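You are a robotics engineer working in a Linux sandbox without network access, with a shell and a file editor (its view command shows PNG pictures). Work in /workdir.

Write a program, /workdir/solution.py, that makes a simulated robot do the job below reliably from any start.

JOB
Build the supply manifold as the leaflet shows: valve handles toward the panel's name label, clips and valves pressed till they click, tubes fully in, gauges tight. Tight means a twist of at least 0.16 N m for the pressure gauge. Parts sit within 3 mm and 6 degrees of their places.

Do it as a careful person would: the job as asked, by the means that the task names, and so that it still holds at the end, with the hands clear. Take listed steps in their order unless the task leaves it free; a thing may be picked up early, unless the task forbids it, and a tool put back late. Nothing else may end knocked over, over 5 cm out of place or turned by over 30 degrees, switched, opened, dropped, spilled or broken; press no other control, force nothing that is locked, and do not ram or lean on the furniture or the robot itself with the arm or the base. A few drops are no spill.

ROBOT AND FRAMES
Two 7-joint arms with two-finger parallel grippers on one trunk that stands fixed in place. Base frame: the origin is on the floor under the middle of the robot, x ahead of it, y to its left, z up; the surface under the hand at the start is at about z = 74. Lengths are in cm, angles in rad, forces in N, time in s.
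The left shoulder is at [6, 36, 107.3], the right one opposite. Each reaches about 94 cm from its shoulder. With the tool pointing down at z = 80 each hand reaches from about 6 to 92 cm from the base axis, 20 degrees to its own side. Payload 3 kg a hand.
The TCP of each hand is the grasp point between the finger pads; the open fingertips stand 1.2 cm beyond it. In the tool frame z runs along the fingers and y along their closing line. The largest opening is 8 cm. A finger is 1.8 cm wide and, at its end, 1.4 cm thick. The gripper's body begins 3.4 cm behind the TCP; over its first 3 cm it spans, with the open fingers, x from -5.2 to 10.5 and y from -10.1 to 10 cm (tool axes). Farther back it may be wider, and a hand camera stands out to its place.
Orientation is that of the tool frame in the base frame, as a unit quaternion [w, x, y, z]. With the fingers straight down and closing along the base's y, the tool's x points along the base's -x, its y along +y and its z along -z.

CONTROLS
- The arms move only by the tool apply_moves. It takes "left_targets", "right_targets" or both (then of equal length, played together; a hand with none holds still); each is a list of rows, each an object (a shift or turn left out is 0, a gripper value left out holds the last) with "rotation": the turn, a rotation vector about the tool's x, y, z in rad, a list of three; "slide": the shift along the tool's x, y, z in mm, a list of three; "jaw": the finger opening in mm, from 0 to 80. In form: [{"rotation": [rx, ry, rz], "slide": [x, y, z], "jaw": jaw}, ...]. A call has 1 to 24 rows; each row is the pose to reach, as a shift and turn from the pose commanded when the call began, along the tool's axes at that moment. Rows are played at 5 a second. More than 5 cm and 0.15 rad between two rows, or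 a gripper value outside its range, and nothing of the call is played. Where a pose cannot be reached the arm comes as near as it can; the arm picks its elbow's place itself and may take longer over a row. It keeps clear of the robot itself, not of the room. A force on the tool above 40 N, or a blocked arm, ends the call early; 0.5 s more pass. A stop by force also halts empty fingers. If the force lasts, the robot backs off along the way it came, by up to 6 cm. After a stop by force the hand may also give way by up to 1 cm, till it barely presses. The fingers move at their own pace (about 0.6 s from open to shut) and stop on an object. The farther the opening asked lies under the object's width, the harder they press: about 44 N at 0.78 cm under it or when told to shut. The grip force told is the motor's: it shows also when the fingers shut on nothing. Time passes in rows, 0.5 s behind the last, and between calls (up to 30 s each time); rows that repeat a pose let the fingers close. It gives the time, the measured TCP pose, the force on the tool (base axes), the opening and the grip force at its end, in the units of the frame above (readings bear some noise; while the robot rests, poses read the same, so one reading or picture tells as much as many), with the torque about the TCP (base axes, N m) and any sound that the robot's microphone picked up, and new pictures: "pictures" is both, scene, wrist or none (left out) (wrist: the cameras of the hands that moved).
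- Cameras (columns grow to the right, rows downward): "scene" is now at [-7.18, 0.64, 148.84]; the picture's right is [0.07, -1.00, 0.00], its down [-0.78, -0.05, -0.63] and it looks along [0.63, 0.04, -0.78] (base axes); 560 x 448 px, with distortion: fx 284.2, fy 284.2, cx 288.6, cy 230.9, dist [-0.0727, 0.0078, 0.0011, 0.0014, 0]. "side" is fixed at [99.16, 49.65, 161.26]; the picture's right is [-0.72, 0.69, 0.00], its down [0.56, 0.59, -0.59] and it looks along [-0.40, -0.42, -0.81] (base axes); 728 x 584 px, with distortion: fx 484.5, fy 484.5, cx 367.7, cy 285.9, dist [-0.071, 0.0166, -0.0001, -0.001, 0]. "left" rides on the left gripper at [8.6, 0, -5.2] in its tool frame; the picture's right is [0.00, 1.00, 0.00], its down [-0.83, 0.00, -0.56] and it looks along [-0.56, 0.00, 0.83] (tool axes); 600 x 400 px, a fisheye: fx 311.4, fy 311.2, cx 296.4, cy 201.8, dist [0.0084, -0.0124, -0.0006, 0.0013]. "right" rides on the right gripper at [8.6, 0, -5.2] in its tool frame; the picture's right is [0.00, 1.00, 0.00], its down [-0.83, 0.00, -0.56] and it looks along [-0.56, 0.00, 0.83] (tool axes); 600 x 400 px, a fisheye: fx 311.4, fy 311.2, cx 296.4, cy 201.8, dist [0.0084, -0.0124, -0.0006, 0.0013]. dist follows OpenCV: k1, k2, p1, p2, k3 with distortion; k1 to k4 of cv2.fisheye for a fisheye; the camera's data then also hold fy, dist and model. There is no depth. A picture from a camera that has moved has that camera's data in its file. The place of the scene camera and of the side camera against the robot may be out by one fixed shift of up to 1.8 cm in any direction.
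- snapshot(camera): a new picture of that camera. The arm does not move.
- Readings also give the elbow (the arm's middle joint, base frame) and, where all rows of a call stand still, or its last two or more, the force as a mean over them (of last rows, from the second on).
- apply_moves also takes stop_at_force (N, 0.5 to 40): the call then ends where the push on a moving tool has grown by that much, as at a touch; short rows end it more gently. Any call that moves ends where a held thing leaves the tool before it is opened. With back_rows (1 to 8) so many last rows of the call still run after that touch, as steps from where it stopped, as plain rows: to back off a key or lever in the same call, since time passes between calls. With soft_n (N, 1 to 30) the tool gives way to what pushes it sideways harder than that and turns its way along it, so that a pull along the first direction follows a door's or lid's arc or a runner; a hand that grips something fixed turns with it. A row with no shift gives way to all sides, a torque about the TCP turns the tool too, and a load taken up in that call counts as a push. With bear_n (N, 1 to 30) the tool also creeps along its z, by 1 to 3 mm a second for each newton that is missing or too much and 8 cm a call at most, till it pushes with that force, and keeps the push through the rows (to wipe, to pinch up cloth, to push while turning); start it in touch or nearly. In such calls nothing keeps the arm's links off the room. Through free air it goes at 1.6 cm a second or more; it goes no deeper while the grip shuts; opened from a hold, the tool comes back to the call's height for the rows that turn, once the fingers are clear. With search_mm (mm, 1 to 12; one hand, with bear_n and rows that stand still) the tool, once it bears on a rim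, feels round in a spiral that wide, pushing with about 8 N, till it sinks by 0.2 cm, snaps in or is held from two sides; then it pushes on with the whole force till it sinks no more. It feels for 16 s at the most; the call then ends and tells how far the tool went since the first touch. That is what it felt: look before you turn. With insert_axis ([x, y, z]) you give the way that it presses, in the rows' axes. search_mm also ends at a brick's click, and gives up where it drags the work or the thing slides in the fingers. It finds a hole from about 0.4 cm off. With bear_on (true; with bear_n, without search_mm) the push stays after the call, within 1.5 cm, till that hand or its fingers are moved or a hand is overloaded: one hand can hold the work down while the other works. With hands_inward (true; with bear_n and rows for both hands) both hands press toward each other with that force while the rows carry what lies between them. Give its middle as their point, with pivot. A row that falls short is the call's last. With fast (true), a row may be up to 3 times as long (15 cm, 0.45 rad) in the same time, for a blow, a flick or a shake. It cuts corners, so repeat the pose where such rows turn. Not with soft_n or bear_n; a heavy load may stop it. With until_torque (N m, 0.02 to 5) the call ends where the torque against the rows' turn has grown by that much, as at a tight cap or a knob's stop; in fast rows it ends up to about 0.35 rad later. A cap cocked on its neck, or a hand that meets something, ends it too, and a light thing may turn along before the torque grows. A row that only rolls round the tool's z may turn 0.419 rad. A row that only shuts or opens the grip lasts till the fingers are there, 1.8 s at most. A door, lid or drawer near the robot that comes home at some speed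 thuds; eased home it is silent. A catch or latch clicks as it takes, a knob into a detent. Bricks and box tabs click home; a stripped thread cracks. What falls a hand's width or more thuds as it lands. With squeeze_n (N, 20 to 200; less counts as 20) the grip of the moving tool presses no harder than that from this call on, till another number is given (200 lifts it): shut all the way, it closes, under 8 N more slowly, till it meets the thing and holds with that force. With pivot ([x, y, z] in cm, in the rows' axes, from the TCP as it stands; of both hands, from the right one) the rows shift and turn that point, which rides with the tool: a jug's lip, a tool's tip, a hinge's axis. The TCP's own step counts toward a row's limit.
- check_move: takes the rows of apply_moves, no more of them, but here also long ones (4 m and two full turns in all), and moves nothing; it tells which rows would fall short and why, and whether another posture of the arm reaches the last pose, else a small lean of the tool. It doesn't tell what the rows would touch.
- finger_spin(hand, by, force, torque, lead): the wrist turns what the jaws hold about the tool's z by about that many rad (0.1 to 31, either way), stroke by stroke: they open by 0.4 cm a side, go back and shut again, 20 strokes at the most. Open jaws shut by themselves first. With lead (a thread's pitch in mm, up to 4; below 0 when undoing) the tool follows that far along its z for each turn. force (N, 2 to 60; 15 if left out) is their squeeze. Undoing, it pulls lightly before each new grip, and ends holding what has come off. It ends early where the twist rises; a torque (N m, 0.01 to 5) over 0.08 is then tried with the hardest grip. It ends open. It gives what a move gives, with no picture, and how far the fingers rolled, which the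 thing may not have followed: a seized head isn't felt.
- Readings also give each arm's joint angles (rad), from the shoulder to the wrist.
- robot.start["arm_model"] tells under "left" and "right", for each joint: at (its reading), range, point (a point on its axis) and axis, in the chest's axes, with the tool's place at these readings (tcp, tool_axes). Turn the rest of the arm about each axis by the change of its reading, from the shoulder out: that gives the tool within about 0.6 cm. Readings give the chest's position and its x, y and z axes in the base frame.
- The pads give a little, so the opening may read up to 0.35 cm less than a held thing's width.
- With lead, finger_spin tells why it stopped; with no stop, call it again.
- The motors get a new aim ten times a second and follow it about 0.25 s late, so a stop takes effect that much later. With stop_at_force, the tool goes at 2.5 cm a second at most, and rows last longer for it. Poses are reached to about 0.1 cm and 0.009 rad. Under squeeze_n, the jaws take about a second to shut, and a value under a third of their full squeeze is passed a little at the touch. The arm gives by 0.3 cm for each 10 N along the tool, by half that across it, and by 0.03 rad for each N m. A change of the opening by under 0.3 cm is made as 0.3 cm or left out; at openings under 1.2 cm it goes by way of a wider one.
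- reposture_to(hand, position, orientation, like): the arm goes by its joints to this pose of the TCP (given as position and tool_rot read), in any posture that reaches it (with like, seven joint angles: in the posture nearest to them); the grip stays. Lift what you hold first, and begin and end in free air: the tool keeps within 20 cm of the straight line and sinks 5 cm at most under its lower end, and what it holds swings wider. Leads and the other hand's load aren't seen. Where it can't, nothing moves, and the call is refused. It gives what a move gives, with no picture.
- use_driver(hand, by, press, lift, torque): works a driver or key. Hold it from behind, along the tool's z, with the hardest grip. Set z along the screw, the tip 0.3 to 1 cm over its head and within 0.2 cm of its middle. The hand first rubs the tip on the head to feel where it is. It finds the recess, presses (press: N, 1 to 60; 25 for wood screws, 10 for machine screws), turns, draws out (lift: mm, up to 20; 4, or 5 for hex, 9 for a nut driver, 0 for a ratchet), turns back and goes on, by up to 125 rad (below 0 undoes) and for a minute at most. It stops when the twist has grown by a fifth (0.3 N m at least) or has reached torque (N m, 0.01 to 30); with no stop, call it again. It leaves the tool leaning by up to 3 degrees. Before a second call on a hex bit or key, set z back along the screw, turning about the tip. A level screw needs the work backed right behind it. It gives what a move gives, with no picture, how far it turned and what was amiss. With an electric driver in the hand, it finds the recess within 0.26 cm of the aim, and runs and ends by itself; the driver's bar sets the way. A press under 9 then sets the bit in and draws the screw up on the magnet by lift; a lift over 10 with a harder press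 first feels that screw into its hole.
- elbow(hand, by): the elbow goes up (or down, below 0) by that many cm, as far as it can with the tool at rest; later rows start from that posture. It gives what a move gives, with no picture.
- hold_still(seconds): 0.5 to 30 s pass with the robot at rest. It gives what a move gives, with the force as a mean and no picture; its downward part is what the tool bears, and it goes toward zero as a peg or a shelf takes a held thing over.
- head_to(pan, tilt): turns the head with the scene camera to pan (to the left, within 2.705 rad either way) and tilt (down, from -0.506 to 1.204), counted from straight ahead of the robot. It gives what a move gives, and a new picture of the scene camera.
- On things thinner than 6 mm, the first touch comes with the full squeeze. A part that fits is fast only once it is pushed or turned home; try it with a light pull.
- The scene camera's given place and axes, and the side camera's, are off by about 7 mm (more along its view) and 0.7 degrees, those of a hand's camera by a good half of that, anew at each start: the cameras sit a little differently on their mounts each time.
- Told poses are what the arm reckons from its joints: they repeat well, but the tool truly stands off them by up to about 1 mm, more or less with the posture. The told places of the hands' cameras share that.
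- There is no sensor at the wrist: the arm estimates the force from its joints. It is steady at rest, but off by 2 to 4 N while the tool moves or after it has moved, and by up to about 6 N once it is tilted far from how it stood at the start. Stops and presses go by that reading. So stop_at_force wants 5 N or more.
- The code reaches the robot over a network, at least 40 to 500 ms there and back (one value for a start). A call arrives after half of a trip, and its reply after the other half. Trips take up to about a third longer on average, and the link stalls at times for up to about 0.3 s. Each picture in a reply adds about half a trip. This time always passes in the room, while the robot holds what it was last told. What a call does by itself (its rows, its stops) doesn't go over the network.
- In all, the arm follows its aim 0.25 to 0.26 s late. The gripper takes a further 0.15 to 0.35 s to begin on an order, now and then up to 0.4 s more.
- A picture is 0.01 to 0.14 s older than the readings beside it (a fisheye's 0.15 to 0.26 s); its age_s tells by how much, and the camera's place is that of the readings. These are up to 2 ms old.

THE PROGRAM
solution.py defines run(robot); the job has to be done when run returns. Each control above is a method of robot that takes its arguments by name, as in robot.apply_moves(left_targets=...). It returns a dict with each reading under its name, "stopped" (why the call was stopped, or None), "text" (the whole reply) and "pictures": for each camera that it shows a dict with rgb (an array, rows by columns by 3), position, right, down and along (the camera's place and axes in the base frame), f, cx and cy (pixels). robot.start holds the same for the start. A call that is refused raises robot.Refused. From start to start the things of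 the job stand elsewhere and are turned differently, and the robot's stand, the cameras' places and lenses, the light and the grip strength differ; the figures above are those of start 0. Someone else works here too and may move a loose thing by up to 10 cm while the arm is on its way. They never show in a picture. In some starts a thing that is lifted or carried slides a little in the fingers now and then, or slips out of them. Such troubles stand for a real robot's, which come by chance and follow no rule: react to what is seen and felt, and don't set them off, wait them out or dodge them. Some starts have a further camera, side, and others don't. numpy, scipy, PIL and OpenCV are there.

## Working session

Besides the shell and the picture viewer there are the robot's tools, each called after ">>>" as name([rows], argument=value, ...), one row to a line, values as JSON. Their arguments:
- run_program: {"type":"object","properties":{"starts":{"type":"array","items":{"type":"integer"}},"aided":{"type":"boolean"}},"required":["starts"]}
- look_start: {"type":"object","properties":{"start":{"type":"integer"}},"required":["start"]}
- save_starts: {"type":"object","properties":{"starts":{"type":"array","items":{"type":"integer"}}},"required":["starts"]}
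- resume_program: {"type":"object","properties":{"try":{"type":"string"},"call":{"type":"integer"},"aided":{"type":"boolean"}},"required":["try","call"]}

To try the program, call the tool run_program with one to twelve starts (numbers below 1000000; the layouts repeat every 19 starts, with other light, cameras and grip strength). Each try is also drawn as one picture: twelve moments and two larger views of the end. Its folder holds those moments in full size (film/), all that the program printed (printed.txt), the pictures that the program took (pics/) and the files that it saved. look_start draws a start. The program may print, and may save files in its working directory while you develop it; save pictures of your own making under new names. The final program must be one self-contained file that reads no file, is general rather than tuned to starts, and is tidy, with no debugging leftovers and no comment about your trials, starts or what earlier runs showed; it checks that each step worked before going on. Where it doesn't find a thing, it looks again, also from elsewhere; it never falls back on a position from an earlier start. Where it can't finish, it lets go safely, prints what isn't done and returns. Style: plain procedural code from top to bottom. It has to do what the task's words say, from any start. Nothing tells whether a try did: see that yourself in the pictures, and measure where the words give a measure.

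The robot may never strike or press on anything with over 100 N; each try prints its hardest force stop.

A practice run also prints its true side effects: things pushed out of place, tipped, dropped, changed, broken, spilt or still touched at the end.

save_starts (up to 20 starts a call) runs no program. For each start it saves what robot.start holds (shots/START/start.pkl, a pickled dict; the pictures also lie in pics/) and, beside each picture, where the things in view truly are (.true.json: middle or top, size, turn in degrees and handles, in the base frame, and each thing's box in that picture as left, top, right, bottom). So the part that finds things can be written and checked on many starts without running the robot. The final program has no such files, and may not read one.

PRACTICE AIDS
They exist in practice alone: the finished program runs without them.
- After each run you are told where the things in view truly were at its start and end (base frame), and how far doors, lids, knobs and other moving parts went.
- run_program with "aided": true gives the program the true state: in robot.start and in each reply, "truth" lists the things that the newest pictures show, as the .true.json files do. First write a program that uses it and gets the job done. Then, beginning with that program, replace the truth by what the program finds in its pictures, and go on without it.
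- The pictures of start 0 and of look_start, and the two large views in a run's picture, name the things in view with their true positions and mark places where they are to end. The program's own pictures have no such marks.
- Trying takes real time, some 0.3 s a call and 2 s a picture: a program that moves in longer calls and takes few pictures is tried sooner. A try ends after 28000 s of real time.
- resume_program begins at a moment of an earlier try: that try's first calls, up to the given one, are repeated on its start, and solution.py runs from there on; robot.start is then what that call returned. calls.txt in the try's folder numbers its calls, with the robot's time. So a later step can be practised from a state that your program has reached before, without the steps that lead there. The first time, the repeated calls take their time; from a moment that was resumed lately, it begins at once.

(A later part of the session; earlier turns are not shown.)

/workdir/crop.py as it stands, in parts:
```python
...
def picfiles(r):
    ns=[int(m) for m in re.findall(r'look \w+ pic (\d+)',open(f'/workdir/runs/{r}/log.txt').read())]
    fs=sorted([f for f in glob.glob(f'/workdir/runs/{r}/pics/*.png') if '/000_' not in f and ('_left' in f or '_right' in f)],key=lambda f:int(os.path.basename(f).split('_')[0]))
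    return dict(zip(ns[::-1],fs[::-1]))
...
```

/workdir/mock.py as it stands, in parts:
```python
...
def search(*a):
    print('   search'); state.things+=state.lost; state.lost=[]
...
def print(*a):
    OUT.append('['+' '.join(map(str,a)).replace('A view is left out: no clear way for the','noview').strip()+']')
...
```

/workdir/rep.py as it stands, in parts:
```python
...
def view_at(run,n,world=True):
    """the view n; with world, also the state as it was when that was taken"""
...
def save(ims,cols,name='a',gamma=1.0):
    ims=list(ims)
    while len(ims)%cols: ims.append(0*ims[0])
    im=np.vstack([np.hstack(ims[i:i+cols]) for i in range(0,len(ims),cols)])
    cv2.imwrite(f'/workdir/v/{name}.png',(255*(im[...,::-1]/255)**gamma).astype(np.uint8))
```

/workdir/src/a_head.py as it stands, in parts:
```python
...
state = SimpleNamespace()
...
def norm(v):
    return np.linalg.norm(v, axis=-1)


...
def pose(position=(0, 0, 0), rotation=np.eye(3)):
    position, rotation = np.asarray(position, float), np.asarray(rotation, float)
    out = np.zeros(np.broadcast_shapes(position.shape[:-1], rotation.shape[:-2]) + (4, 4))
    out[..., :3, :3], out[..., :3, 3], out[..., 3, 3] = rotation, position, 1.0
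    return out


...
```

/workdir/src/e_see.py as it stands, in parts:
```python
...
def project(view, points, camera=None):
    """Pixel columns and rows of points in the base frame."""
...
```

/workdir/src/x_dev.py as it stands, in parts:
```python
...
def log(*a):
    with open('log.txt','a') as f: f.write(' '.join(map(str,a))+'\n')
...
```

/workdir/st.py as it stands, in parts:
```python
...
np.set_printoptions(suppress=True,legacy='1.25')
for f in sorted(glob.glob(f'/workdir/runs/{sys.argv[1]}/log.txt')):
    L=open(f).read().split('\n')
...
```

```bash
cd /workdir && export OMP_NUM_THREADS=1 OPENBLAS_NUM_THREADS=1 && sed -n 255,350p runs/020_start388/log.txt | sed -E 's/ q=\[[^]]*\]| M=\[[^]]*\]|; the commanded.*| ap=[0-9]+//g' | cut -c1-250
```

```text
  #172 look left pic 173
  #173 312.7 apply l 10r [-33.7  61.6  -1.6] 1.0 j-1  -> p=[43.13, 43.27, 95.99] F=[-0.5, -0.2, 0.1] o=6.7 g=0.0 | 
  #174 look left pic 175
  #175 316.2 apply l 10r [-33.9  61.6  -1.6] 1.0 j-1  -> p=[50.14, 43.74, 95.96] F=[-0.1, -0.7, 0.0] o=6.7 g=0.1 | 
  #176 look left pic 177
  #177 319.1 apply l 10r [-34.1  61.8  -1.9] 1.0 j-1  -> p=[54.44, 38.01, 95.98] F=[0.0, -0.7, 0.7] o=6.7 g=0.0 | 
  #178 look left pic 179
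  #179 322.8 apply l 14r [-28.5   0.8 -28.3] 1.58 j-1  -> p=[51.49, 37.61, 98.65] F=[0.1, -1.6, 1.0] o=6.7 g=0.1 | 
  #180 326.1 apply l 13r [ -1.  -32.8 -17.9] 1.45 j-1  -> p=[48.71, 37.03, 101.12] F=[-0.2, -2.0, 1.1] o=6.7 g=0.1 | 
  #181 look left pic 182
fit_panel: sup 0.55/313 moved [-0.02 -0.04 -0.05] r[0.  0.1 0.1]
astray: t0.88/142 t0.90/112 t0.83/142 g0.81/140 v0.85/256 v0.86/161 v0.73/138 c0.67/71 c0.89/68 | [-0.07 -0.06 -0.01] r[-0.  -0.1  0. ] [-0.05 -0.02 -0.  ] r[ 0.  -0.2  0. ] [0. 0. 0.] r[0. 0. 0.] [0. 0. 0.] r[0. 0. 0.] [-0.07 -0.06 -0.01] r[-0.3 -0.
astray: t0.69/213 | [-0.    0.    0.02] r[-0.   0.1 -0. ]
search: lacking {}
== checkpoint 181
plan_step: 0.8s cost 2.3 clip at [ 51.68 -32.22  75.48] r[ -0.   -0.  -40.5] right w5.80 grasp [ 0.  -0.   0.7] r[  -0. -180.   -0.] lean 0 way None mounting True goal [45.14 -2.33 80.38] r[ 0. -0.  1.]
  #182 330.6 apply r 8r [-146.5   38.1  199.2] 0.71 j67.0  -> p=[51.66, -32.23, 90.1] F=[0.8, -0.6, 1.2] o=6.7 g=0.0 | 
  #183 look right pic 184
astray: t0.91/38 t0.86/44 g0.87/34 v0.81/47 v0.79/55 v0.65/73 c0.94/40 c0.96/41 | [-0.01 -0.04  0.  ] r[ 0.   0.  -0.1]
  #184 332.6 apply r 4r [ 0.4 -0.1 99.2] 0.01 j67.0  -> p=[51.64, -32.23, 80.23] F=[-0.1, 0.8, 1.2] o=6.7 g=0.0 | 
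  #185 look right pic 186
astray: t0.71/19 t0.80/36 v0.85/6 v0.74/30 v0.59/94 c0.93/64 c0.96/67 | [-0.05  0.   -0.01] r[0.  0.  0.1]
  #186 335.5 apply r 10r [-0.4 -0.2 40.6] 0.01 j-1 {'stop_at_force': 9} -> p=[51.64, -32.29, 76.15] F=[0.7, 0.4, 1.0] o=6.7 g=0.0 | 
  #187 337.5 apply r 5r [0. 0. 0.] 0.0 j0.0  -> p=[51.64, -32.3, 76.16] F=[0.74, 0.33, 0.94] o=5.75 g=33.1 | 
  #188 339.2 apply r 5r [0. 0. 0.] 0.0 j0.0  -> p=[51.64, -32.3, 76.16] F=[0.75, 0.33, 0.96] o=5.75 g=32.7 | 
  #189 341.1 apply r 8r [ -0.1  -0.  -40. ] 0.0 j-1 {'stop_at_force': 14.2} -> p=[51.64, -32.29, 79.69] F=[0.8, -0.3, 0.1] o=2.25 g=0.1 | stopped in row 7 (right hand): the held thing left the tool
  #190 343.5 apply r 5r [0. 0. 0.] 0.0 j67.0  -> p=[51.64, -32.3, 79.7] F=[0.65, 0.68, -0.19] o=6.7 g=0.2 | 
  #191 345.6 apply r 7r [  0.   0. -50.] 0.0 j-1  -> p=[51.66, -32.26, 84.68] F=[1.0, -0.2, -0.7] o=6.7 g=0.1 | 
!! pick: the right hand did not get to its aim (stopped in row 7 (right hand): the held thing left the tool
!! advance: the right hand did not get to its aim (stopped in row 7 (right hand): the held thing left the tool
  #192 347.3 apply r 5r [  69.9   20.7 -113.1] 0.3 j-1  -> p=[47.57, -26.16, 96.03] F=[0.7, -0.2, 0.1] o=6.7 g=0.1 | 
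  #193 look right pic 194
  #194 350.2 apply r 10r [-33.9 -60.6  -1. ] 1.0 j-1  -> p=[44.38, -32.29, 95.85] F=[1.5, 0.1, 0.3] o=6.7 g=0.1 | 
  #195 look right pic 196
  #196 353.2 apply r 10r [-33.  -61.7  -3. ] 1.0 j-1  -> p=[47.7, -38.41, 96.05] F=[0.0, 0.9, -0.4] o=6.7 g=0.0 | 
  #197 look right pic 198
  #198 355.9 apply r 9r [-32.9 -62.   -0.4] 1.0 j-1  -> p=[54.73, -39.01, 95.95] F=[0.2, 0.6, 0.0] o=6.7 g=0.0 | 
  #199 look right pic 200
  #200 358.9 apply r 10r [-34.3 -61.6  -2.1] 1.0 j-1  -> p=[58.84, -33.27, 96.02] F=[0.8, 0.8, 0.7] o=6.7 g=0.1 | 
  #201 look right pic 202
  #202 362.6 apply r 14r [-27.8  -0.9 -28. ] 1.58 j-1  -> p=[55.95, -32.8, 98.66] F=[1.6, 0.7, 0.4] o=6.7 g=0.1 | 
  #203 365.8 apply r 13r [ -0.8  31.7 -18.2] 1.46 j-1  -> p=[53.35, -32.29, 101.12] F=[1.8, 0.6, -0.2] o=6.7 g=0.0 | 
  #204 look right pic 205
fit_panel: sup 0.81/1125 moved [-0.03  0.    0.04] r[-0.  -0.  -0.1]
astray: t0.90/10 t0.91/17 t0.81/203 t0.85/211 t0.91/17 g0.77/125 g0.67/19 v0.80/297 v0.00/0 v0.79/44 v0.72/302 v0.66/352 c0.94/170 c0.76/27 c0.96/30 | [ 0.03  0.01 -0.01] r[0.  0.1 0. ] [ 0.02  0.02 -0.  ] r[-0.   0.1 -0. ] [-0.04 -0.01 -0.  ] r[ 0. 
astray: c0.92/170 | [0.   0.   0.01] r[ 0.2 -0.1 -0. ]
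search: lacking {}
== checkpoint 204
plan_step: 0.8s cost 3.2 clip at [ 51.62 -32.2   75.48] r[ -0.    0.  -40.8] left w5.80 grasp [-0.26  0.    0.97] r[  0. 165.   0.] lean 15 way None mounting True goal [45.12 -2.31 80.42] r[-0. -0.  1.]
  #205 371.8 apply r 11r [ 300.9  -37.6 -210.4] 0.5 j-1  -> p=[36.95, -36.15, 133.96] F=[0.8, 0.0, 0.0] o=6.7 g=0.1 | 
  #206 373.1 repos r  {'position': [36.95, -36.15, 133.96], 'orientation': [0.0, 0.0, 1.0, 0.0], 'like': [-0.01, -0.67, 0.0, 1.99, 0.01, 1.82, -0.01]} -> p=[36.95, -36.15, 133.98] F=[-0.4, 1.1, 0.0] o=6.7 g=0.1 | 
  #207 377.8 apply l 19r [ -70.7 -683.4   85.9] 1.02 j67.0  -> p=[50.63, -31.34, 90.32] F=[-0.7, 1.5, 0.3] o=6.7 g=0.1 | 
  #208 look left pic 209
astray: t0.87/39 t0.93/45 g0.84/32 v0.89/69 v0.77/58 v0.65/78 c0.94/36 c0.95/44 | [0.17 0.02 0.  ] r[ 0. -0.  0.]
  #209 379.6 apply l 4r [24.6  1.3 97. ] 0.0 j67.0  -> p=[50.8, -31.37, 80.4] F=[-0.5, 1.1, 0.2] o=6.7 g=0.1 | 
  #210 look left pic 211
astray: t0.85/37 t0.84/49 g0.70/23 v0.76/11 v0.76/33 v0.60/73 c0.78/70 c0.91/68 | [ 0.01 -0.03  0.01] r[0.1 0.1 0.2]
  #211 382.5 apply l 10r [ 0.   0.2 40.8] 0.0 j-1 {'stop_at_force': 9} -> p=[51.57, -32.03, 76.4] F=[-0.7, 0.1, -2.6] o=6.7 g=0.1 | 
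  #212 384.6 apply l 5r [0. 0. 0.] 0.0 j0.0  -> p=[51.58, -32.03, 76.42] F=[-0.75, 0.04, -2.57] o=5.75 g=33.3 | 
  #213 386.2 apply l 5r [0. 0. 0.] 0.0 j0.0  -> p=[51.58, -32.03, 76.42] F=[-0.74, 0.0, -2.52] o=5.75 g=33.1 | 
  #214 388.6 apply l 8r [-10.5   0.2 -38.6] 0.0 j-1 {'stop_at_force': 14.2} -> p=[51.6, -32.03, 80.33] F=[-0.2, 0.1, -0.2] o=5.75 g=32.8 | 
  #215 look left pic 216
fit_held: clip sup 0.74 moved in tool [-0.1  -0.   -0.03] r[-0.1 -0.6 -0.3] now [ 51.88 -32.26  79.42] r[ -0.   -0.9 -40.4] T?
pick: DONE
  #216 392.2 apply l 13r [  81.8   81.7 -101.4] 1.13 j-1  -> p=[48.91, -18.96, 88.09] F=[1.2, 0.6, -1.8] o=5.75 g=32.9 | 
  #217 395.4 apply l 13r [153.8 -74.9  20.3] 1.33 j-1  -> p=[45.39, -2.35, 85.35] F=[-0.8, 0.0, 0.6] o=5.75 g=33.0 | 
  #218 look left pic 219
fit_panel: sup 0.80/97 moved [ 0.02 -0.01 -0.03] r[0.  0.  0.2]
fit_held: clip sup 0.37 moved in tool [-0.06 -0.09 -1.75] r[ 0.5 10.9  2.6] now [45.6  -2.25 86.09] r[  0.  -11.   -1.7] DOUBT T?
!! travel: no clear way for the right hand
!! travel: no clear way for the right hand
  #219 402.7 apply r 13r [-56.1 170.1 307.4] 1.44 j-1  -> p=[42.71, -19.0, 103.37] F=[2.1, 0.8, 1.5] o=6.7 g=0.0 | 
  #220 look right pic 221
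  #221 405.0 apply r 7r [-37.6 109.3  14. ] 0.7 j-1  -> p=[32.65, -13.12, 103.34] F=[0.1, -0.1, 0.6] o=6.7 g=0.0 | 
  #222 406.3 repos r  {'position': [32.65, -13.12, 103.34], 'orientation': [0.17, -0.34, 0.92, 0.06], 'like': [0.71, -0.78, 0.0, 2.98, -0.01, 0.59, 0.02]} -> p=[32.64, -13.14, 103.33] F=[0.7, 0.9, 2.3] o=6.7 g=0.0 | 
  #223 look right pic 224
  #224 408.8 apply r 8r [  83.9 -202.7 -102.3] 0.78 j-1  -> p=[36.98, -36.0, 109.97] F=[0.3, 0.6, 0.5] o=6.7 g=0.1 | 
  #225 410.0 repos r  {'position': [36.98, -36.0, 109.97], 'orientation': [0.0, 0.0, 1.0, -0.0], 'like': [-0.0, -0.8, 0.0, 2.7, 0.0, 1.24, 0.0]} -> p=[36.96, -36.0, 110.0] F=[0.0, 0.5, -0.6] o=6.7 g=0.0 | 
side_views: 2
fit_panel: sup 0.83/573 moved [-0.04 -0.02  0.03] r[-0.  -0.  -0.2]
fit_held: clip sup 0.40 moved in tool [ 0.13 -0.06 -0.07] r[-0.2  0.8 -0.1] now [45.8  -2.19 86.12] r[ -0.  -11.8  -1.5] T?
  #226 413.5 apply l 10r [ 2.   1.9 42. ] 0.21 j-1 {'stop_at_force': 9} -> p=[44.84, -2.43, 82.26] F=[0.5, -1.8, 2.3] o=5.75 g=32.8 | stopped in row 9 (left hand): the force on the tool changed by as much as was asked
!! line_up: the left hand did not get to its aim (stopped in row 9 (left hand): the force on the tool changed by as much as was asked
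  #227 415.6 apply l 7r [-11.7  -0.2 -27.6] 0.0 j-1  -> p=[44.81, -2.44, 85.26] F=[-0.2, -0.3, 0.6] o=5.75 g=32.4 | 
!! mount: the left hand did not get to its aim (stopped in row 9 (left hand): the force on the tool changed by as much as was asked
!! advance: the left hand did not get to its aim (stopped in row 9 (left hand): the force on the tool changed by as much as was asked
  #228 417.2 apply l 5r [0. 0. 0.] 0.0 j0.0  -> p=[44.81, -2.44, 85.25] F=[-0.07, -0.29, 0.75] o=5.75 g=32.9 | 
== checkpoint 228
!! bring_within_grasp: the clip is not gripped in a way that suits its place
!! advance: the clip is not gripped in a way that suits its place
  #229 419.0 apply l 5r [0. 0. 0.] 0.0 j0.0  -> p=[44.81, -2.44, 85.25] F=[-0.03, -0.29, 0.76] o=5.75 g=33.2 | 
== checkpoint 229
!! get_rid_of_load: there is no place to set the clip down
!! advance: there is no place to set the clip down
  #230 420.8 apply l 5r [0. 0. 0.] 0.0 j0.0  -> p=[44.81, -2.44, 85.25] F=[0.01, -0.26, 0.76] o=5.75 g=32.8 | 
== checkpoint 230
```

```bash
cd /workdir && export OMP_NUM_THREADS=1 OPENBLAS_NUM_THREADS=1 && ls runs/020_start388 | head -30; ls runs/020_start388/o02[12]*; python3 - <<'E'
import cv2,numpy as np,glob
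fs=['o0216_clip','o0219_clip','o0221_clip','o0224_clip']
ims=[cv2.imread(f'/workdir/runs/020_start388/{f}.jpg') for f in fs]
ims=[cv2.resize(i,None,fx=0.7,fy=0.7,interpolation=cv2.INTER_AREA) for i in ims if i is not None]
while len(ims)%2: ims.append(0*ims[0])
cv2.imwrite('/workdir/v/a.png',np.vstack([np.hstack(ims[i:i+2]) for i in range(0,len(ims),2)]))
E
```

```text
calls.txt
film
film.png
log.txt
o0079_all.jpg
o0081_all.jpg
o0086_header.jpg
o0088_header.jpg
o0088_panel.jpg
o0090_header.jpg
o0090_panel.jpg
o0092_header.jpg
o0092_panel.jpg
o0094_header.jpg
o0094_panel.jpg
o0096_header.jpg
o0096_panel.jpg
o0098_header.jpg
o0101_header.jpg
o0101_panel.jpg
o0105_all.jpg
o0107_all.jpg
o0112_header.jpg
o0114_header.jpg
o0114_panel.jpg
o0116_header.jpg
o0116_panel.jpg
o0118_header.jpg
o0118_panel.jpg
o0120_header.jpg
runs/020_start388/o0211_all.jpg
runs/020_start388/o0216_clip.jpg
runs/020_start388/o0219_clip.jpg
runs/020_start388/o0219_panel.jpg[ WARN:0@0.015] global loadsave.cpp:275 findDecoder imread_('/workdir/runs/020_start388/o0221_clip.jpg'): can't open/read file: check file path/integrity
[ WARN:0@0.015] global loadsave.cpp:275 findDecoder imread_('/workdir/runs/020_start388/o0224_clip.jpg'): can't open/read file: check file path/integrity
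```

```bash
cd /workdir && export OMP_NUM_THREADS=1 OPENBLAS_NUM_THREADS=1 && cat > t31.py <<'E'
from rep import *
ims=[]
for n in (216,219,221,224):
    v=view_at('020_start388',n); im=(v.rgb*state.gain[v.camera]).clip(0,255).astype(np.uint8)
    c,r=project(v,state.holds['left'].thing.pose[None,:3,3]); x,y=int(c[0]),int(r[0])
    im=np.pad(im,((100,100),(100,100),(0,0)))[y:y+200,x:x+200]
    ims.append(cv2.resize(im,None,fx=3,fy=3,interpolation=cv2.INTER_CUBIC))
save(ims,2,gamma=0.7)
E
python3 t31.py
```

```text
(no output)
```

View /workdir/v/a.png

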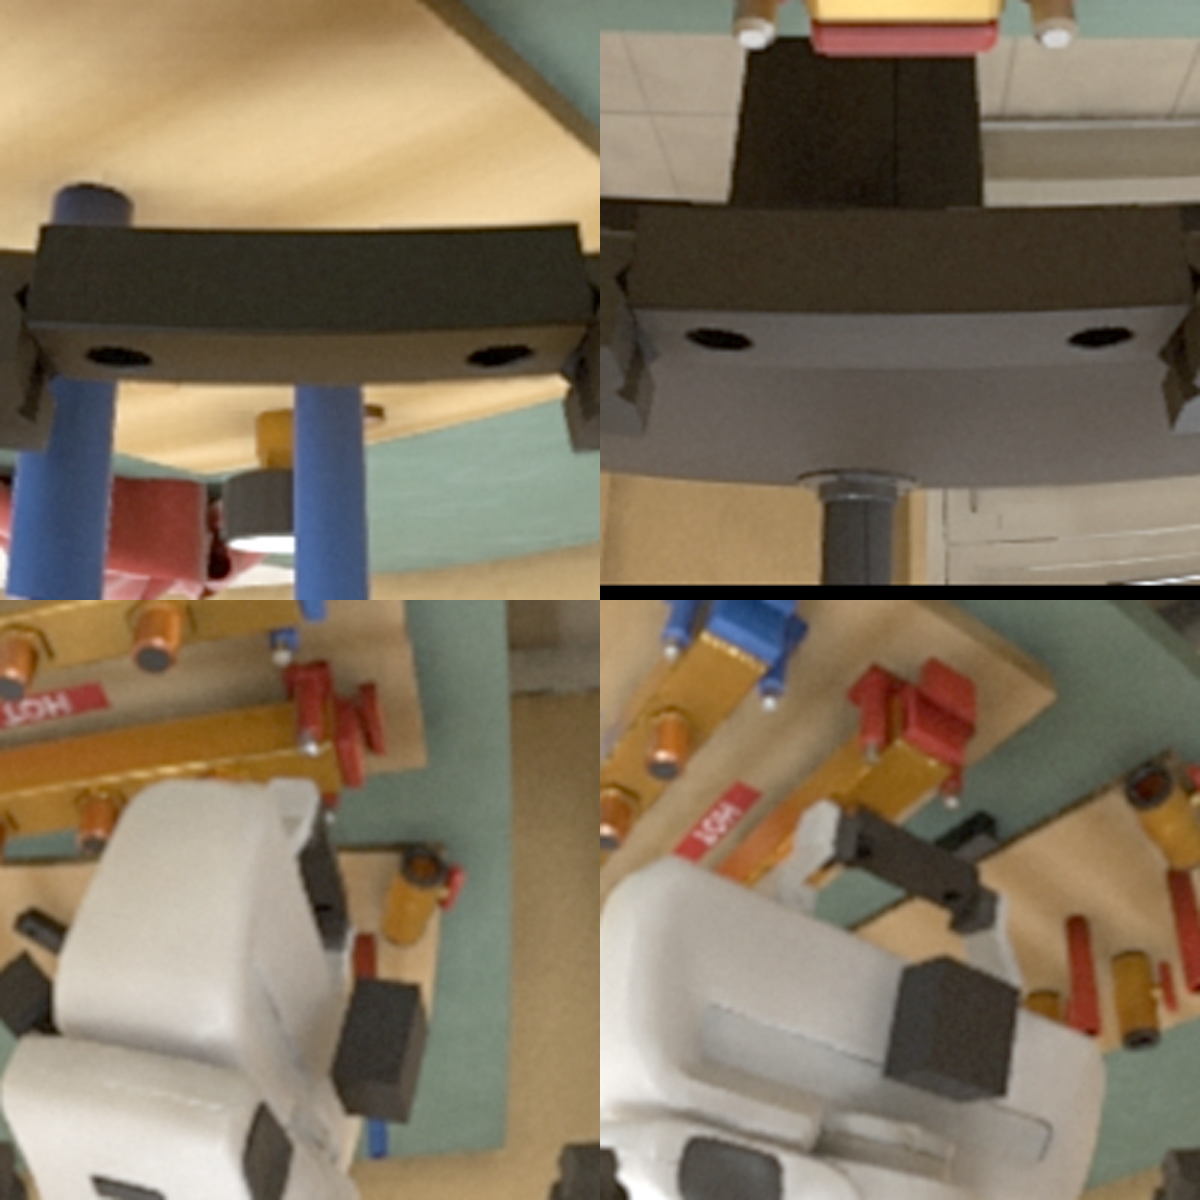

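```bash
cd /workdir && cat src/e_see.py | cut -c1-220 | sed -n 1,290p
```

```text
# ---------------------------------------------------------------- pictures

def camera_pose(view):
    return view.told @ state.mount[view.camera] @ view.nudge


def project(view, points, camera=None):
    """Pixel columns and rows of points in the base frame."""
    camera = camera_pose(view) if camera is None else camera
    x, y, z = np.moveaxis(((points - camera[:3, 3]) @ camera[:3, :3]).astype(np.float32), -1, 0)
    k = view.lens["dist"]
    if view.lens["model"] == "fisheye":
        radius = np.sqrt(x * x + y * y) + 1e-9
        angle = np.arctan2(radius, z)
        square = angle * angle
        scale = angle * (1 + square * (k[0] + square * (k[1] + square * (k[2] + square * k[3])))) / radius
    else:
        z = np.maximum(z, 1e-3)
        square = np.minimum((x * x + y * y) / (z * z), 2.0)
        scale = (1 + square * (k[0] + square * (k[1] + square * k[4]))) / z
    return view.lens["cx"] + view.lens["f"] * scale * x, view.lens["cy"] + view.lens["fy"] * scale * y


def sample(image, columns, rows):
    """The image's values at a two-dimensional array of places; 0 outside."""
    return cv2.remap(image, columns.astype(np.float32), rows.astype(np.float32), cv2.INTER_LINEAR)


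def pixel_rays(view, columns, rows):
    """Rays of a hand camera through pixels, in the camera's axes."""
    pixels = np.stack([columns, rows], -1)
    flat = (pixels - [view.lens["cx"], view.lens["cy"]]) / [view.lens["f"], view.lens["fy"]]
    angles = np.linspace(0, 1.4, 50)
    bent = angles * (1 + sum(k * angles ** (2 * power + 2) for power, k in enumerate(view.lens["dist"])))
    angle = np.interp(norm(flat), bent, angles)[..., None]
    return np.concatenate([unit(flat) * np.sin(angle), np.cos(angle)], -1)


TABLE_GREEN = np.array([92.0, 107.0, 91.0])
SHADES = {"green": [(62, 72, 60), (80, 92, 78), (95, 110, 94), (103, 119, 102)],
          "wood": [(98, 74, 47), (128, 98, 64), (156, 122, 84), (163, 129, 89), (173, 139, 98), (190, 152, 108)],
          "brass": [(67, 58, 21), (85, 50, 10), (115, 67, 15), (122, 76, 22), (129, 83, 28), (137, 94, 36),
                    (170, 126, 55), (213, 168, 81), (236, 204, 109), (258, 255, 185)],
          "copper": [(110, 46, 6), (133, 63, 18), (139, 73, 30), (184, 109, 57)],
          "red": [(70, 11, 7), (97, 35, 21), (126, 35, 24), (106, 53, 35), (141, 47, 37), (156, 69, 62), (211, 140, 134)],
          "blue": [(8, 20, 47), (44, 43, 55), (38, 47, 73), (73, 59, 62), (43, 67, 120), (59, 78, 125), (142, 154, 188)],
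          "black": [(16, 16, 14), (31, 22, 15), (45, 22, 4), (39, 36, 32), (68, 66, 65)],
          "white": [(180, 173, 163), (213, 204, 193), (250, 238, 222)]}


def hue_space(colours):
    """Colours as brightness and two tints, scaled so that 1 is a slight difference."""
    total = colours.sum(-1) + 45
    red, green, blue = np.moveaxis(colours, -1, 0)
    return np.stack([5 * np.log(total), 55 * (red - green) / total, 40 * (green - blue) / total], -1)


@functools.lru_cache(None)
def colour_table():
    """For each colour, in steps of 4, how much it looks like each material."""
    colours = hue_space(4 * np.indices((80, 80, 80), np.float32).reshape(3, -1).T + 2)
    likeness = [sum((1 + ((colours - shade) ** 2).sum(1) / 5) ** -4 for shade in hue_space(np.float32(SHADES[name])))
                for name in COLOURS[:-1]]
    likeness = np.stack(likeness + [np.full(len(colours), 0.004, np.float32)], 1)
    return np.round(255 * likeness / likeness.sum(1, keepdims=True)).astype(np.uint8)


def white_balance(pictures):
    """The gains that give the table its usual green."""
    pixels = np.concatenate([cv2.blur(rgb, (5, 5))[::4, ::4].reshape(-1, 3) for rgb in pictures]).astype(float)
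    red, green, blue = pixels.T
    return TABLE_GREEN / np.median(pixels[(green > 1.04 * red) & (green > blue) & (green < 1.5 * red)], 0)


def read_colours(view):
    """Gives a view its balanced light and its materials' shares."""
    balanced = (view.rgb * state.gain[view.camera]).astype(np.float32)
    view.light = np.minimum(cv2.GaussianBlur(balanced ** 2, (0, 0), 0.7) / 2, 65535).astype(np.uint16)
    view.shares = colour_table()[np.minimum(cv2.GaussianBlur(balanced, (0, 0), 0.7) / 4, 79).astype(int) @ [6400, 80, 1]]
    return view


FIELD = math.cos(1.04)


def open_pixels(view):
    """Where a hand camera's picture shows the room and not the hands."""
    height, width = view.rgb.shape[:2]
    rays = pixel_rays(view, *np.meshgrid(np.arange(1.5, width, 4), np.arange(1.5, height, 4))).reshape(-1, 3)
    camera = camera_pose(view)
    free = (cast(screens(view), camera[:3, 3], rays @ camera[:3, :3].T)[1] < 0) & (rays[:, 2] > FIELD)
    return cv2.resize(free.reshape(-1, width // 4).astype(np.uint8), (width, height), interpolation=cv2.INTER_NEAREST)


def new_view(camera, picture, hands=None, loads=()):
    told = frame(picture["position"], picture["along"], picture["right"])
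    return SimpleNamespace(camera=camera, told=told, nudge=np.eye(4), lens=picture, rgb=picture["rgb"], hands=hands,
                           loads=loads)


def screens(view, things=()):
    """The solids of the hands in a view, and of what they carried, unless that is one of the things."""
    return np.concatenate([view.hands] + [solids for load, solids in view.loads if not among(load, things)])


def hand_solids(tool, width, own):
    solids = np.concatenate([finger_shape(width), PALM[:1] if own else PALM])
    return placed(tool, solids, 0.1 if own else 0.25)


# ---------------------------------------------------------------- fitting shapes to edges in the pictures

def outline(thing, eye):
    """Points on the outlines of a thing's solids as seen from the eye, their outward normals and their solids."""
    eye = place(inverse(thing.pose), [eye])[0]
    samples, owners = thing.rims
    sight = samples[:, 0] - eye
    turning = (samples[:, 2] * sight).sum(1) * (samples[:, 3] * sight).sum(1) < 0
    samples, normals = samples[turning], unit(np.cross(sight, samples[:, 1]))[turning]
    normals *= np.sign((normals * (samples[:, 2] + samples[:, 3])).sum(1))[:, None]
    points, normals, owners = [samples[:, 0]], [normals], [owners[turning]]
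    for index in np.nonzero(thing.solids["round"] & (thing.solids["half"][:, 2] > 0.1))[0]:
        where, (radius, _, half) = thing.solids["pose"][index], thing.solids["half"][index]
        x, y, _ = (eye - where[:3, 3]) @ where[:3, :3]
        angles = math.atan2(y, x) + np.array([-1, 1]) * math.acos(radius / max(math.hypot(x, y), radius))
        count = math.ceil(2 * half / thing.spacing)
        out = np.repeat(np.cos(angles)[:, None] * X + np.sin(angles)[:, None] * Y, count, 0)
        along = np.tile((2 * np.arange(count) + 1) / count - 1, 2)[:, None] * half * Z
        points.append(place(where, radius * out + along))
        normals.append(out @ where[:3, :3].T)
        owners.append(np.full(2 * count, index))
    return place(thing.pose, np.concatenate(points)), np.concatenate(normals) @ thing.pose[:3, :3].T, np.concatenate(owners)


def in_sight(view, points, things=()):
    camera, (columns, rows), (height, width) = camera_pose(view), project(view, points), view.rgb.shape[:2]
    sight = points - camera[:3, 3]
    framed = (columns > 1) & (columns < width - 2) & (rows > 1) & (rows < height - 2) & (unit(sight) @ camera[:3, 2] > FIELD)
    return framed & (cast(screens(view, things), camera[:3, 3], unit(sight))[0] > norm(sight))


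def scenery(things):
    """The solids of the things and of the table, and the index of each thing's first solid."""
    solids = [placed(thing.pose, thing.solids) for thing in things] + [state.table]
    return np.concatenate(solids), np.cumsum([0] + [len(own) for own in solids])


def expected_edges(view, things, solids, firsts):
    """The borders between materials that the things should show in a view."""
    eye = camera_pose(view)[:3, 3]
    outlines = [outline(thing, eye) for thing in things]
    points, normals, owners = (np.concatenate(part) for part in zip(*outlines))
    which = np.repeat(np.arange(len(things)), [len(part[0]) for part in outlines])
    owners = owners + firsts[which]
    pixel = norm(points - eye) / view.lens["f"]
    keep = np.all([in_sight(view, points + way * pixel[:, None] * normals, things) for way in (-4, 4)], 0)
    points, normals, owners, which, pixel = (part[keep] for part in (points, normals, owners, which, pixel))
    aside, solids = 1.3 * pixel[:, None] * normals, np.concatenate([solids, screens(view, things)])
    depth, first = cast(solids, eye, unit(np.concatenate([points - aside, points + aside]) - eye))
    (_, depth), (inner, outer) = depth.reshape(2, -1), first.reshape(2, -1)
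    inside, outside = solids["colour"][owners], np.where(outer < 0, len(COLOURS) - 1, solids["colour"][outer])
    keep = (inner == owners) & (inside != outside) & (inside < len(COLOURS) - 1) & (depth > norm(points - eye) - 0.5)
    # White looks like wood in the shade, so its border with black is looked for from the black side.
    swap = (inside == COLOURS.index("white")) & (outside == COLOURS.index("black"))
    inside[swap], outside[swap], normals[swap] = outside[swap], inside[swap], -normals[swap]
    spacing = np.array([thing.spacing for thing in things])[which]
    edges = dict(points=points, normals=normals, which=which, owners=owners, pixel=pixel, inside=inside,
                 outside=outside, worth=np.minimum(spacing / pixel / 6, 1.0))
    return SimpleNamespace(view=view, **{name: part[keep] for name, part in edges.items()})


def find_edges(edges, reach):
    """Looks across each expected border for the real one: its offset in pixels, and how clear it is."""
    view, steps, every = edges.view, np.arange(-reach - 3, reach + 4), np.arange(len(edges.points))
    columns, rows = project(view, edges.points[:, None] + steps[:, None] * (edges.pixel[:, None] * edges.normals)[:, None])
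    light = np.float32(2) * sample(view.light, columns, rows)
    height, width = view.rgb.shape[:2]
    spots = np.clip(np.rint(rows).astype(int), 0, height - 1), np.clip(np.rint(columns).astype(int), 0, width - 1)
    inside, outside = (view.shares[(*spots, colour[:, None])] / 255 for colour in (edges.inside, edges.outside))
    outside[edges.outside == len(COLOURS) - 1] = 0.7
    count = 2 * reach + 1
    before = np.maximum(inside[:, :count], inside[:, 1:count + 1])
    after = 1 - np.minimum(inside[:, 5:-1], inside[:, 6:])
    fitting = before * after * (0.4 + 0.6 * np.maximum(outside[:, 5:-1], outside[:, 6:]))
    fitting *= (spots[0][:, 6:] % (height - 1) > 0) & (spots[1][:, 6:] % (width - 1) > 0)
    change = norm(light[:, 3:-1] - light[:, 1:-3])
    peak, contrast = change[:, 1:-1], change[:, 1:-1] / np.sqrt(4 * light[:, 3:-3].mean(2) + 100)
    clear = fitting * (peak >= change[:, :-2]) * (peak > change[:, 2:]) * contrast / (contrast + 10)
    best = (clear * np.sqrt(contrast) * np.exp(-(steps[3:-3] / reach) ** 2)).argmax(1)
    left, middle, right = (change[every, best + step] for step in range(3))
    edges.offsets = best - reach + np.clip(0.5 * (right - left) / np.maximum(2 * middle - left - right, 1e-6), -1, 1)
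    edges.clear = clear[every, best]


def small_move(step):
    return moved(spin(step[3:]), step[:3])


def move_vector(step):
    return np.concatenate([step[:3, 3], turn_vector(step)])


def prior(thing, expected, about, spreads):
    """The belief that a thing is at a pose, give or take shifts and turns along the axes of the pose `about`."""
    seen = inverse(about) @ expected
    turned = seen[:3, :3]
    carry = np.block([[turned, np.cross(seen[:3, 3], turned.T).T], [np.zeros((3, 3)), turned]])
    return thing, expected, carry.T @ np.diag(1 / np.square(spreads)) @ carry


def refine(views, things, others=(), reaches=(6, 4, 3, 2), priors=(), calibrate=False):
    """Moves the things till their outlines lie on the pictures' edges; gives the edges of the last round.

    Each view may give a little, as the arm's reckoning does; with `calibrate`, the cameras' places on their
    mounts are fitted as well.
    """
    first_view, first_mount = len(things), len(things) + len(views)
    size, found = 6 * (first_mount + len(ARMS)), []
    for reach in reaches:
        solids, firsts = scenery([*things, *others])
        found = [expected_edges(view, things, solids, firsts) for view in views]
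        slopes, measured = [], [edges for edges in found if len(edges.points)]
        for edges in measured:
            find_edges(edges, reach)
            number, camera = [view is edges.view for view in views].index(True), camera_pose(edges.view)
            own, shake = np.zeros((len(edges.points), 6)), -leverage(camera, edges.points, edges.normals)
            for index, thing in enumerate(things):
                its = edges.which == index
                own[its] = leverage(thing.pose, edges.points[its], edges.normals[its])
            values = np.concatenate([own, shake, shake * calibrate], 1) / edges.pixel[:, None]
            starts = np.broadcast_arrays(edges.which, first_view + number, first_mount + ARMS.index(edges.view.camera))
            columns = 6 * np.stack(starts, 1)[..., None] + np.arange(6)
            slopes.append(sparse.csr_matrix((values.ravel(), columns.ravel(), 18 * np.arange(len(own) + 1)), (len(own), size)))
        if not slopes:
            break
        spreads = [[1.5] * 3 + [0.4] * 3] * len(things) + [VIEW_SPREAD] * len(views) + [MOUNT_SPREAD] * len(ARMS)
        strayed = [np.zeros(6)] * len(things) + [move_vector(view.nudge) for view in views]
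        strayed += [move_vector(state.mount[arm]) * calibrate for arm in ARMS]
        blocks = [np.diag(1 / np.square(spread)) for spread in spreads]
        for thing, expected, block in priors:
            index = [thing is other for other in things].index(True)
            blocks[index], strayed[index] = block, move_vector(inverse(expected) @ thing.pose)
        stiffness, strayed = block_diag(*blocks), np.concatenate(strayed)
        slope, offsets = sparse.vstack(slopes, "csr"), np.concatenate([edges.offsets for edges in measured])
        trust, step = np.concatenate([edges.clear * edges.worth for edges in measured]) / 0.5 ** 2, np.zeros(size)
        for scale in (reach, reach / 2, reach / 3):
            weighted = (sparse.diags(trust / (1 + ((offsets - slope @ step) / scale) ** 2) ** 2) @ slope).T
            step = np.linalg.solve((weighted @ slope).toarray() + stiffness, weighted @ offsets - stiffness @ strayed)
        for edges, slope in zip(measured, slopes):
            edges.offsets = edges.offsets - slope @ step
        moves = [small_move(part) for part in step.reshape(-1, 6)]
        for thing, move in zip(things, moves):
            thing.pose = thing.pose @ move
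        for view, move in zip(views, moves[len(things):]):
            view.nudge = view.nudge @ move
        for arm, move in zip(ARMS, moves[-2:]):
            state.mount[arm] = state.mount[arm] @ move
    return [edges for edges in found if len(edges.points)]


VIEW_SPREAD = [0.03] * 3 + [0.001] * 3
MOUNT_SPREAD = [0.4] * 3 + [0.008] * 3


def leverage(where, points, normals):
    """How far points go along their normals for small shifts and turns about a pose's own axes."""
    points, normals = (points - where[:3, 3]) @ where[:3, :3], normals @ where[:3, :3]
    return np.concatenate([normals, np.cross(points, normals)], 1)


def support(found, index=0):
    """The share of a thing's expected borders that the pictures show, and how much border was expected."""
    seen = expected = 0.0
    for edges in found:
        own, astray = edges.which == index, edges.offsets / np.maximum(1.3, 0.07 / edges.pixel)
        seen += (edges.worth * np.minimum(edges.clear / 0.4, 1) / (1 + astray ** 4))[own].sum()
        expected += edges.worth[own].sum()
    return seen / (expected + 1), expected


def bareness(views, thing):
    """The share of a thing's place in the views that shows bare table or wood instead."""
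    solids, firsts = scenery([thing, *neighbours(thing)])
    points, bare = place(thing.pose, thing.points), []
    for view in views:
        eye = camera_pose(view)[:3, 3]
        first = cast(solids, eye, unit(points - eye))[1]
        shown = in_sight(view, points, [thing]) & (first >= 0) & (first < firsts[1])
        bare += list(sample(view.shares, *project(view, points[None]))[0, shown, :2].sum(1) / 255)
    return sum(bare) / (len(bare) + 5)
```

```bash
cd /workdir && cat > slides.py <<'E'
"""python3 slides.py RUNGLOB: fits that report a slide or doubt, or are wrong by truth"""
import sys,re,glob,numpy as np
for f in sorted(glob.glob(f'/workdir/runs/{sys.argv[1]}/log.txt')):
    L=open(f).read().split('\n'); pic=0; ctx=''
    for i,l in enumerate(L):
        m=re.search(r'look \w+ pic (\d+)',l)
        if m: pic=m[1]
        if l.startswith('fit_held'):
            v=[float(x) for x in re.findall(r'-?\d+\.\d*',l.split('moved in tool')[1])[:6]]
            e=re.search(r'err \[(.*?)\]',l); e=np.array([float(x) for x in e[1].split()]) if e else np.zeros(3)
            if np.linalg.norm(v[:3])+3*np.radians(np.linalg.norm(v[3:]))>0.55 or np.linalg.norm(e)>0.35 or len(sys.argv)>2 and 'DOUBT' in l:
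                nxt=[x.split(':')[0] for x in L[i+1:i+30] if re.match(r'(pick|line_up|hand_over|set_down|sits_on_seat|tighten|side_views|!! \w+):',x)][:1]
                print(f.split('/')[3].replace('_start',':'),pic,re.sub(r'fit_held: |moved in tool|now \[.*?\] r\[.*?\]','',l),'SIDE'*('side_views' in L[i-2]),nxt)
E
python3 slides.py '0[12][90]_start*' | cut -c1-200
```

```text
019:380 707 valve sup 0.73  [0.16 0.14 0.12] r[ 5.4 -1.7 -3.5]  DOUBT T[err [ 0.02  0.03 -0.09] dyaw 6 tilt 90/92 z 79.9]  ['pick']
019:381 128 header sup 0.67  [0.09 0.02 0.22] r[  0.6 -20.6 -11.7]  DOUBT T[err [ 0.05  0.05 -0.06] dyaw 0 tilt 21/20 z 84.1]  ['!! travel']
019:382 81 header sup 0.80  [ 0.05 -0.1   0.17] r[ 0.1 -6.8 -0.2]  DOUBT T[err [-0.08  0.1  -0.08] dyaw 0 tilt 7/7 z 85.9]  ['!! travel']
019:382 119 header sup 0.81  [-0.13  0.04  0.18] r[ 0.2 -9.  -0.1]  DOUBT T[err [ 0.1   0.08 -0.16] dyaw 0 tilt 9/8 z 82.6]  ['side_views']
019:382 208 clip sup 0.58  [ 1.13 -0.09 -0.1 ] r[ -3.9 -40.2  -1.6]  DOUBT T?  ['sits_on_seat']
019:382 621 valve sup 0.76  [-0.11  0.03 -0.  ] r[ 0.5 17.2 -0.4]  DOUBT T[err [0.03 0.01 0.09] dyaw 1 tilt 90/90 z 79.2]  ['pick']
019:382 719 tube sup 0.56  [-0.03  0.04  0.02] r[-0.1  1.   0.1]  T[err [ 0.39 -0.03 -1.88] dyaw -111 tilt 1/1 z 80.7]  ['pick']
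019:382 722 tube sup 0.55  [-0.23  0.01  1.23] r[0.3 2.  0.3]  DOUBT T[err [ 0.2   0.01 -0.68] dyaw -111 tilt 2/1 z 91.0]  ['!! travel']
019:382 724 tube sup 0.66  [-0.1   0.03  0.09] r[-0.  -0.3  0.1]  T[err [ 0.1   0.03 -0.61] dyaw -111 tilt 2/1 z 91.0]  ['line_up']
019:382 727 tube sup 0.64  [-0.03  0.    0.03] r[0.2 0.1 0. ]  T[err [ 0.15  0.03 -0.53] dyaw -111 tilt 0/3 z 89.9]  ['line_up']
019:382 740 tube sup 0.67  [ 0.09 -0.01 -0.03] r[0.4 0.4 0.1]  T[err [ 0.2   0.05 -0.52] dyaw -111 tilt 2/1 z 88.0]  ['sits_on_seat']
019:383 363 tube sup 0.62  [-0.5   0.07  2.25] r[-0.8 -0.7  1.7]  DOUBT T[err [ 0.03  0.04 -0.14] dyaw -103 tilt 1/0 z 80.2]  ['pick']
019:383 568 tube sup 0.87  [ 0.53 -0.02  0.17] r[-0.  -6.2  0. ]  T[err [0.09 0.04 0.21] dyaw -16 tilt 6/1 z 92.9]  ['line_up']
019:383 570 tube sup 0.81  [-0.33  0.01 -0.12] r[-0.2  4.4  0. ]  T[err [0.07 0.   0.03] dyaw -17 tilt 4/5 z 90.7]  ['line_up']
019:383 576 tube sup 0.90  [-0.29 -0.   -0.18] r[ 0.2  4.1 -0. ]  T[err [-0.02  0.02 -0.05] dyaw -16 tilt 4/4 z 90.7]  ['line_up']
019:383 620 valve sup 0.72  [-0.33 -0.01  0.12] r[-0.   5.7  2.6]  DOUBT T?  ['pick']
019:383 626 valve sup 0.69  [ 0.2   0.01 -0.02] r[-0.5 -6.3 -2.6]  T?  ['hand_over']
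019:384 103 header sup 0.87  [0.04 0.02 0.05] r[  0.1 -12.4   0. ]  DOUBT T[err [ 0.04 -0.   -0.02] dyaw -0 tilt 12/12 z 80.3]  ['pick']
019:384 109 header sup 0.92  [ 0.09 -0.01  0.1 ] r[ -0.  -13.3  -0.1]  DOUBT T[err [ 0.06  0.   -0.04] dyaw -0 tilt 13/13 z 84.9]  ['side_views']
019:387 104 header sup 0.59  [0.75 0.03 0.02] r[1.  0.5 0.3]  DOUBT T[err [0.95 0.03 0.1 ] dyaw 0 tilt 1/1 z 84.0]  ['!! travel']
019:387 104 header sup 0.59  [-0.15 -0.02  0.03] r[0.7 0.9 0.4]  DOUBT T[err [0.79 0.   0.18] dyaw -0 tilt 2/1 z 84.0] SIDE ['!! travel']
019:387 111 header sup 0.61  [0.1  0.   0.02] r[-0.3 -0.1 -0.1]  DOUBT T[err [ 0.96 -0.09  0.12] dyaw -0 tilt 0/3 z 84.0]  ['!! travel']
019:387 111 header sup 0.67  [ 0.05 -0.01 -0.02] r[ 0.2 -0.3 -0. ]  DOUBT T[err [ 0.98 -0.08  0.12] dyaw -0 tilt 0/3 z 84.0] SIDE ['line_up']
019:387 117 header sup 0.68  [ 0.06  0.04 -0.08] r[-0.5 -0.9 -0.4]  DOUBT T[err [ 0.97 -0.05  0.06] dyaw 0 tilt 1/3 z 84.0]  ['line_up']
019:387 119 header sup 0.67  [-0.07 -0.04  0.12] r[-0.1  0.9  0.3]  DOUBT T[err [ 0.89 -0.07  0.18] dyaw -1 tilt 1/2 z 84.0]  ['line_up']
019:387 124 header sup 0.68  [-0.09 -0.02 -0.03] r[-0.6 -1.1 -0.2]  DOUBT T[err [ 0.85 -0.05  0.11] dyaw -0 tilt 1/0 z 79.5]  ['sits_on_seat']
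019:387 260 clip sup 0.95  [ 0.48 -0.06 -0.06] r[ 1.5 -3.3  0. ]  T[err [0.11 0.01 0.01] dyaw -180 tilt 4/4 z 78.5]  ['set_down']
019:387 593 tube sup 0.73  [-0.    0.02  0.06] r[0.4 1.8 0. ]  T[err [0.35 0.02 1.43] dyaw 102 tilt 2/0 z 88.0]  ['!! push_from_above']
019:387 608 tube sup 0.66  [-0.14 -0.02 -0.47] r[-0.5 -5.1 -0. ]  DOUBT T[err [-0.5   0.05  0.66] dyaw 102 tilt 4/0 z 92.0]  ['pick']
019:387 610 tube sup 0.90  [ 0.35 -0.   -0.19] r[ 0.2 -0.9  0. ]  DOUBT T[err [-0.15 -0.07  0.38] dyaw 87 tilt 1/4 z 93.6]  ['!! travel']
019:387 610 tube sup 0.89  [-0.02  0.    0.01] r[0.2 0.8 0. ]  DOUBT T[err [-0.2  -0.07  0.38] dyaw 88 tilt 0/4 z 93.6]  ['!! travel']
019:387 616 tube sup 0.87  [ 0.02 -0.02 -0.  ] r[-0.2 -0.9  0. ]  DOUBT T[err [-0.14 -0.05  0.44] dyaw 86 tilt 1/4 z 90.9]  ['!! travel']
019:387 616 tube sup 0.86  [-0.07 -0.01 -0.  ] r[0.1 0.5 0. ]  DOUBT T[err [-0.19 -0.04  0.48] dyaw 86 tilt 1/4 z 90.9]  ['line_up']
019:387 634 tube sup 0.93  [-0.01  0.02  0.24] r[ 0.2  7.3 -0. ]  DOUBT T[err [-0.07 -0.01  0.97] dyaw 84 tilt 6/6 z 89.2]  ['sits_on_seat']
019:387 670 tube sup 0.57  [-0.03  0.   -0.08] r[-0.   1.8  0. ]  T[err [ 0.15 -0.08  0.67] dyaw -33 tilt 1/1 z 88.0]  ['sits_on_seat']
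019:387 862 tube sup 0.91  [-0.11  0.03 -0.03] r[0.2 1.4 0. ]  T[err [-0.15  0.09  0.32] dyaw -51 tilt 1/0 z 88.0]  ['sits_on_seat']
019:391 379 valve sup 0.70  [-0.09  0.03  0.02] r[-0.3 14.2 -0.4]  T[err [-0.12  0.01  0.12] dyaw 2 tilt 61/62 z 92.5]  ['hand_over']
020:381 216 clip sup 0.29  [ 0.2  -0.09 -0.23] r[0.4 6.3 0.6]  DOUBT T?  ['sits_on_seat']
020:386 689 tube sup 0.55  [-0.29  0.09  1.12] r[0.2 4.4 0. ]  DOUBT T[err [-0.33  0.05 -0.13] dyaw 177 tilt 5/0 z 81.4]  ['pick']
020:388 219 clip sup 0.37  [-0.06 -0.09 -1.75] r[ 0.5 10.9  2.6]  DOUBT T?  ['!! travel']
020:389 265 tube sup 0.99  [-0.08  0.03  0.02] r[-1.4 -6.6 -1.2]  DOUBT T[err [-0.37  0.16 -0.23] dyaw -51 tilt 7/0 z 81.7]  ['set_down']
020:390 208 clip sup 0.61  [-0.18 -0.01  0.37] r[ 0.9 -3.1  0.4]  T?  ['pick']
020:390 211 clip sup 0.58  [ 0.29  0.   -0.34] r[-0.7  4.4 -0.6]  T?  ['set_down']
020:390 237 clip sup 0.42  [ 0.26  0.16 -0.06] r[ 2.2  7.4 -2.7]  DOUBT T?  ['!! travel']
020:390 244 clip sup 0.30  [-0.06 -0.08 -0.12] r[  0.9 -23.9   4.7]  DOUBT T?  ['!! travel']
020:390 252 clip sup 0.68  [-0.27 -0.01  0.13] r[-1.8 14.9 -0.5]  DOUBT T?  ['line_up']
020:390 450 valve sup 0.82  [-0.12  0.09  0.07] r[-1.1  8.3 -1.1]  DOUBT T[err [-0.07  0.07 -0.04] dyaw -51 tilt 91/90 z 80.3]  ['pick']
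020:392 143 clip sup 0.55  [0.25 0.   0.04] r[ -0.1 -12.3   0.1]  DOUBT T[err [0.07 0.07 0.11] dyaw 180 tilt 12/1 z 82.0]  ['!! travel']
020:392 146 clip sup 0.69  [-0.35  0.    0.02] r[ 0.4 15.5  0.5]  DOUBT T[err [-0.11  0.02 -0.01] dyaw 180 tilt 16/16 z 81.9]  ['!! travel']
020:392 149 clip sup 0.57  [ 0.31  0.02 -0.02] r[-0.3 -8.5 -0.1]  DOUBT T[err [0.12 0.11 0.01] dyaw 180 tilt 9/1 z 82.0]  ['line_up']
020:392 151 clip sup 0.66  [-0.21 -0.    0.02] r[ 0.1  7.4 -0.1]  DOUBT T[err [-0.06  0.07  0.01] dyaw 179 tilt 7/8 z 81.9]  ['line_up']
020:392 225 clip sup 0.66  [-1.23  0.    2.19] r[ 0.3 89.4  0.5]  DOUBT T?  ['pick']
020:393 152 clip sup 0.49  [0.24 0.   0.  ] r[-0.2 -7.1 -0.5]  T?  ['line_up']
020:393 154 clip sup 0.75  [-0.26 -0.01  0.05] r[0.2 6.6 0.6]  T?  ['line_up']
020:395 215 clip sup 0.84  [-0.23  0.02  0.03] r[0.1 6.5 0.3]  T?  ['line_up']
020:398 145 clip sup 0.50  [ 0.12 -0.02 -0.06] r[  0.5 -11.    0.7]  DOUBT T?  ['!! travel']
020:398 159 clip sup 0.35  [ 0.21  0.08 -0.14] r[-0.5  5.5  0.1]  DOUBT T?  ['sits_on_seat']
020:398 240 clip sup 0.47  [ 0.63 -0.03  0.19] r[ -0.1 -38.8   0.1]  DOUBT T[err [ 0.12 -0.08  0.01] dyaw 180 tilt 38/0 z 80.4]  ['sits_on_seat']
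```

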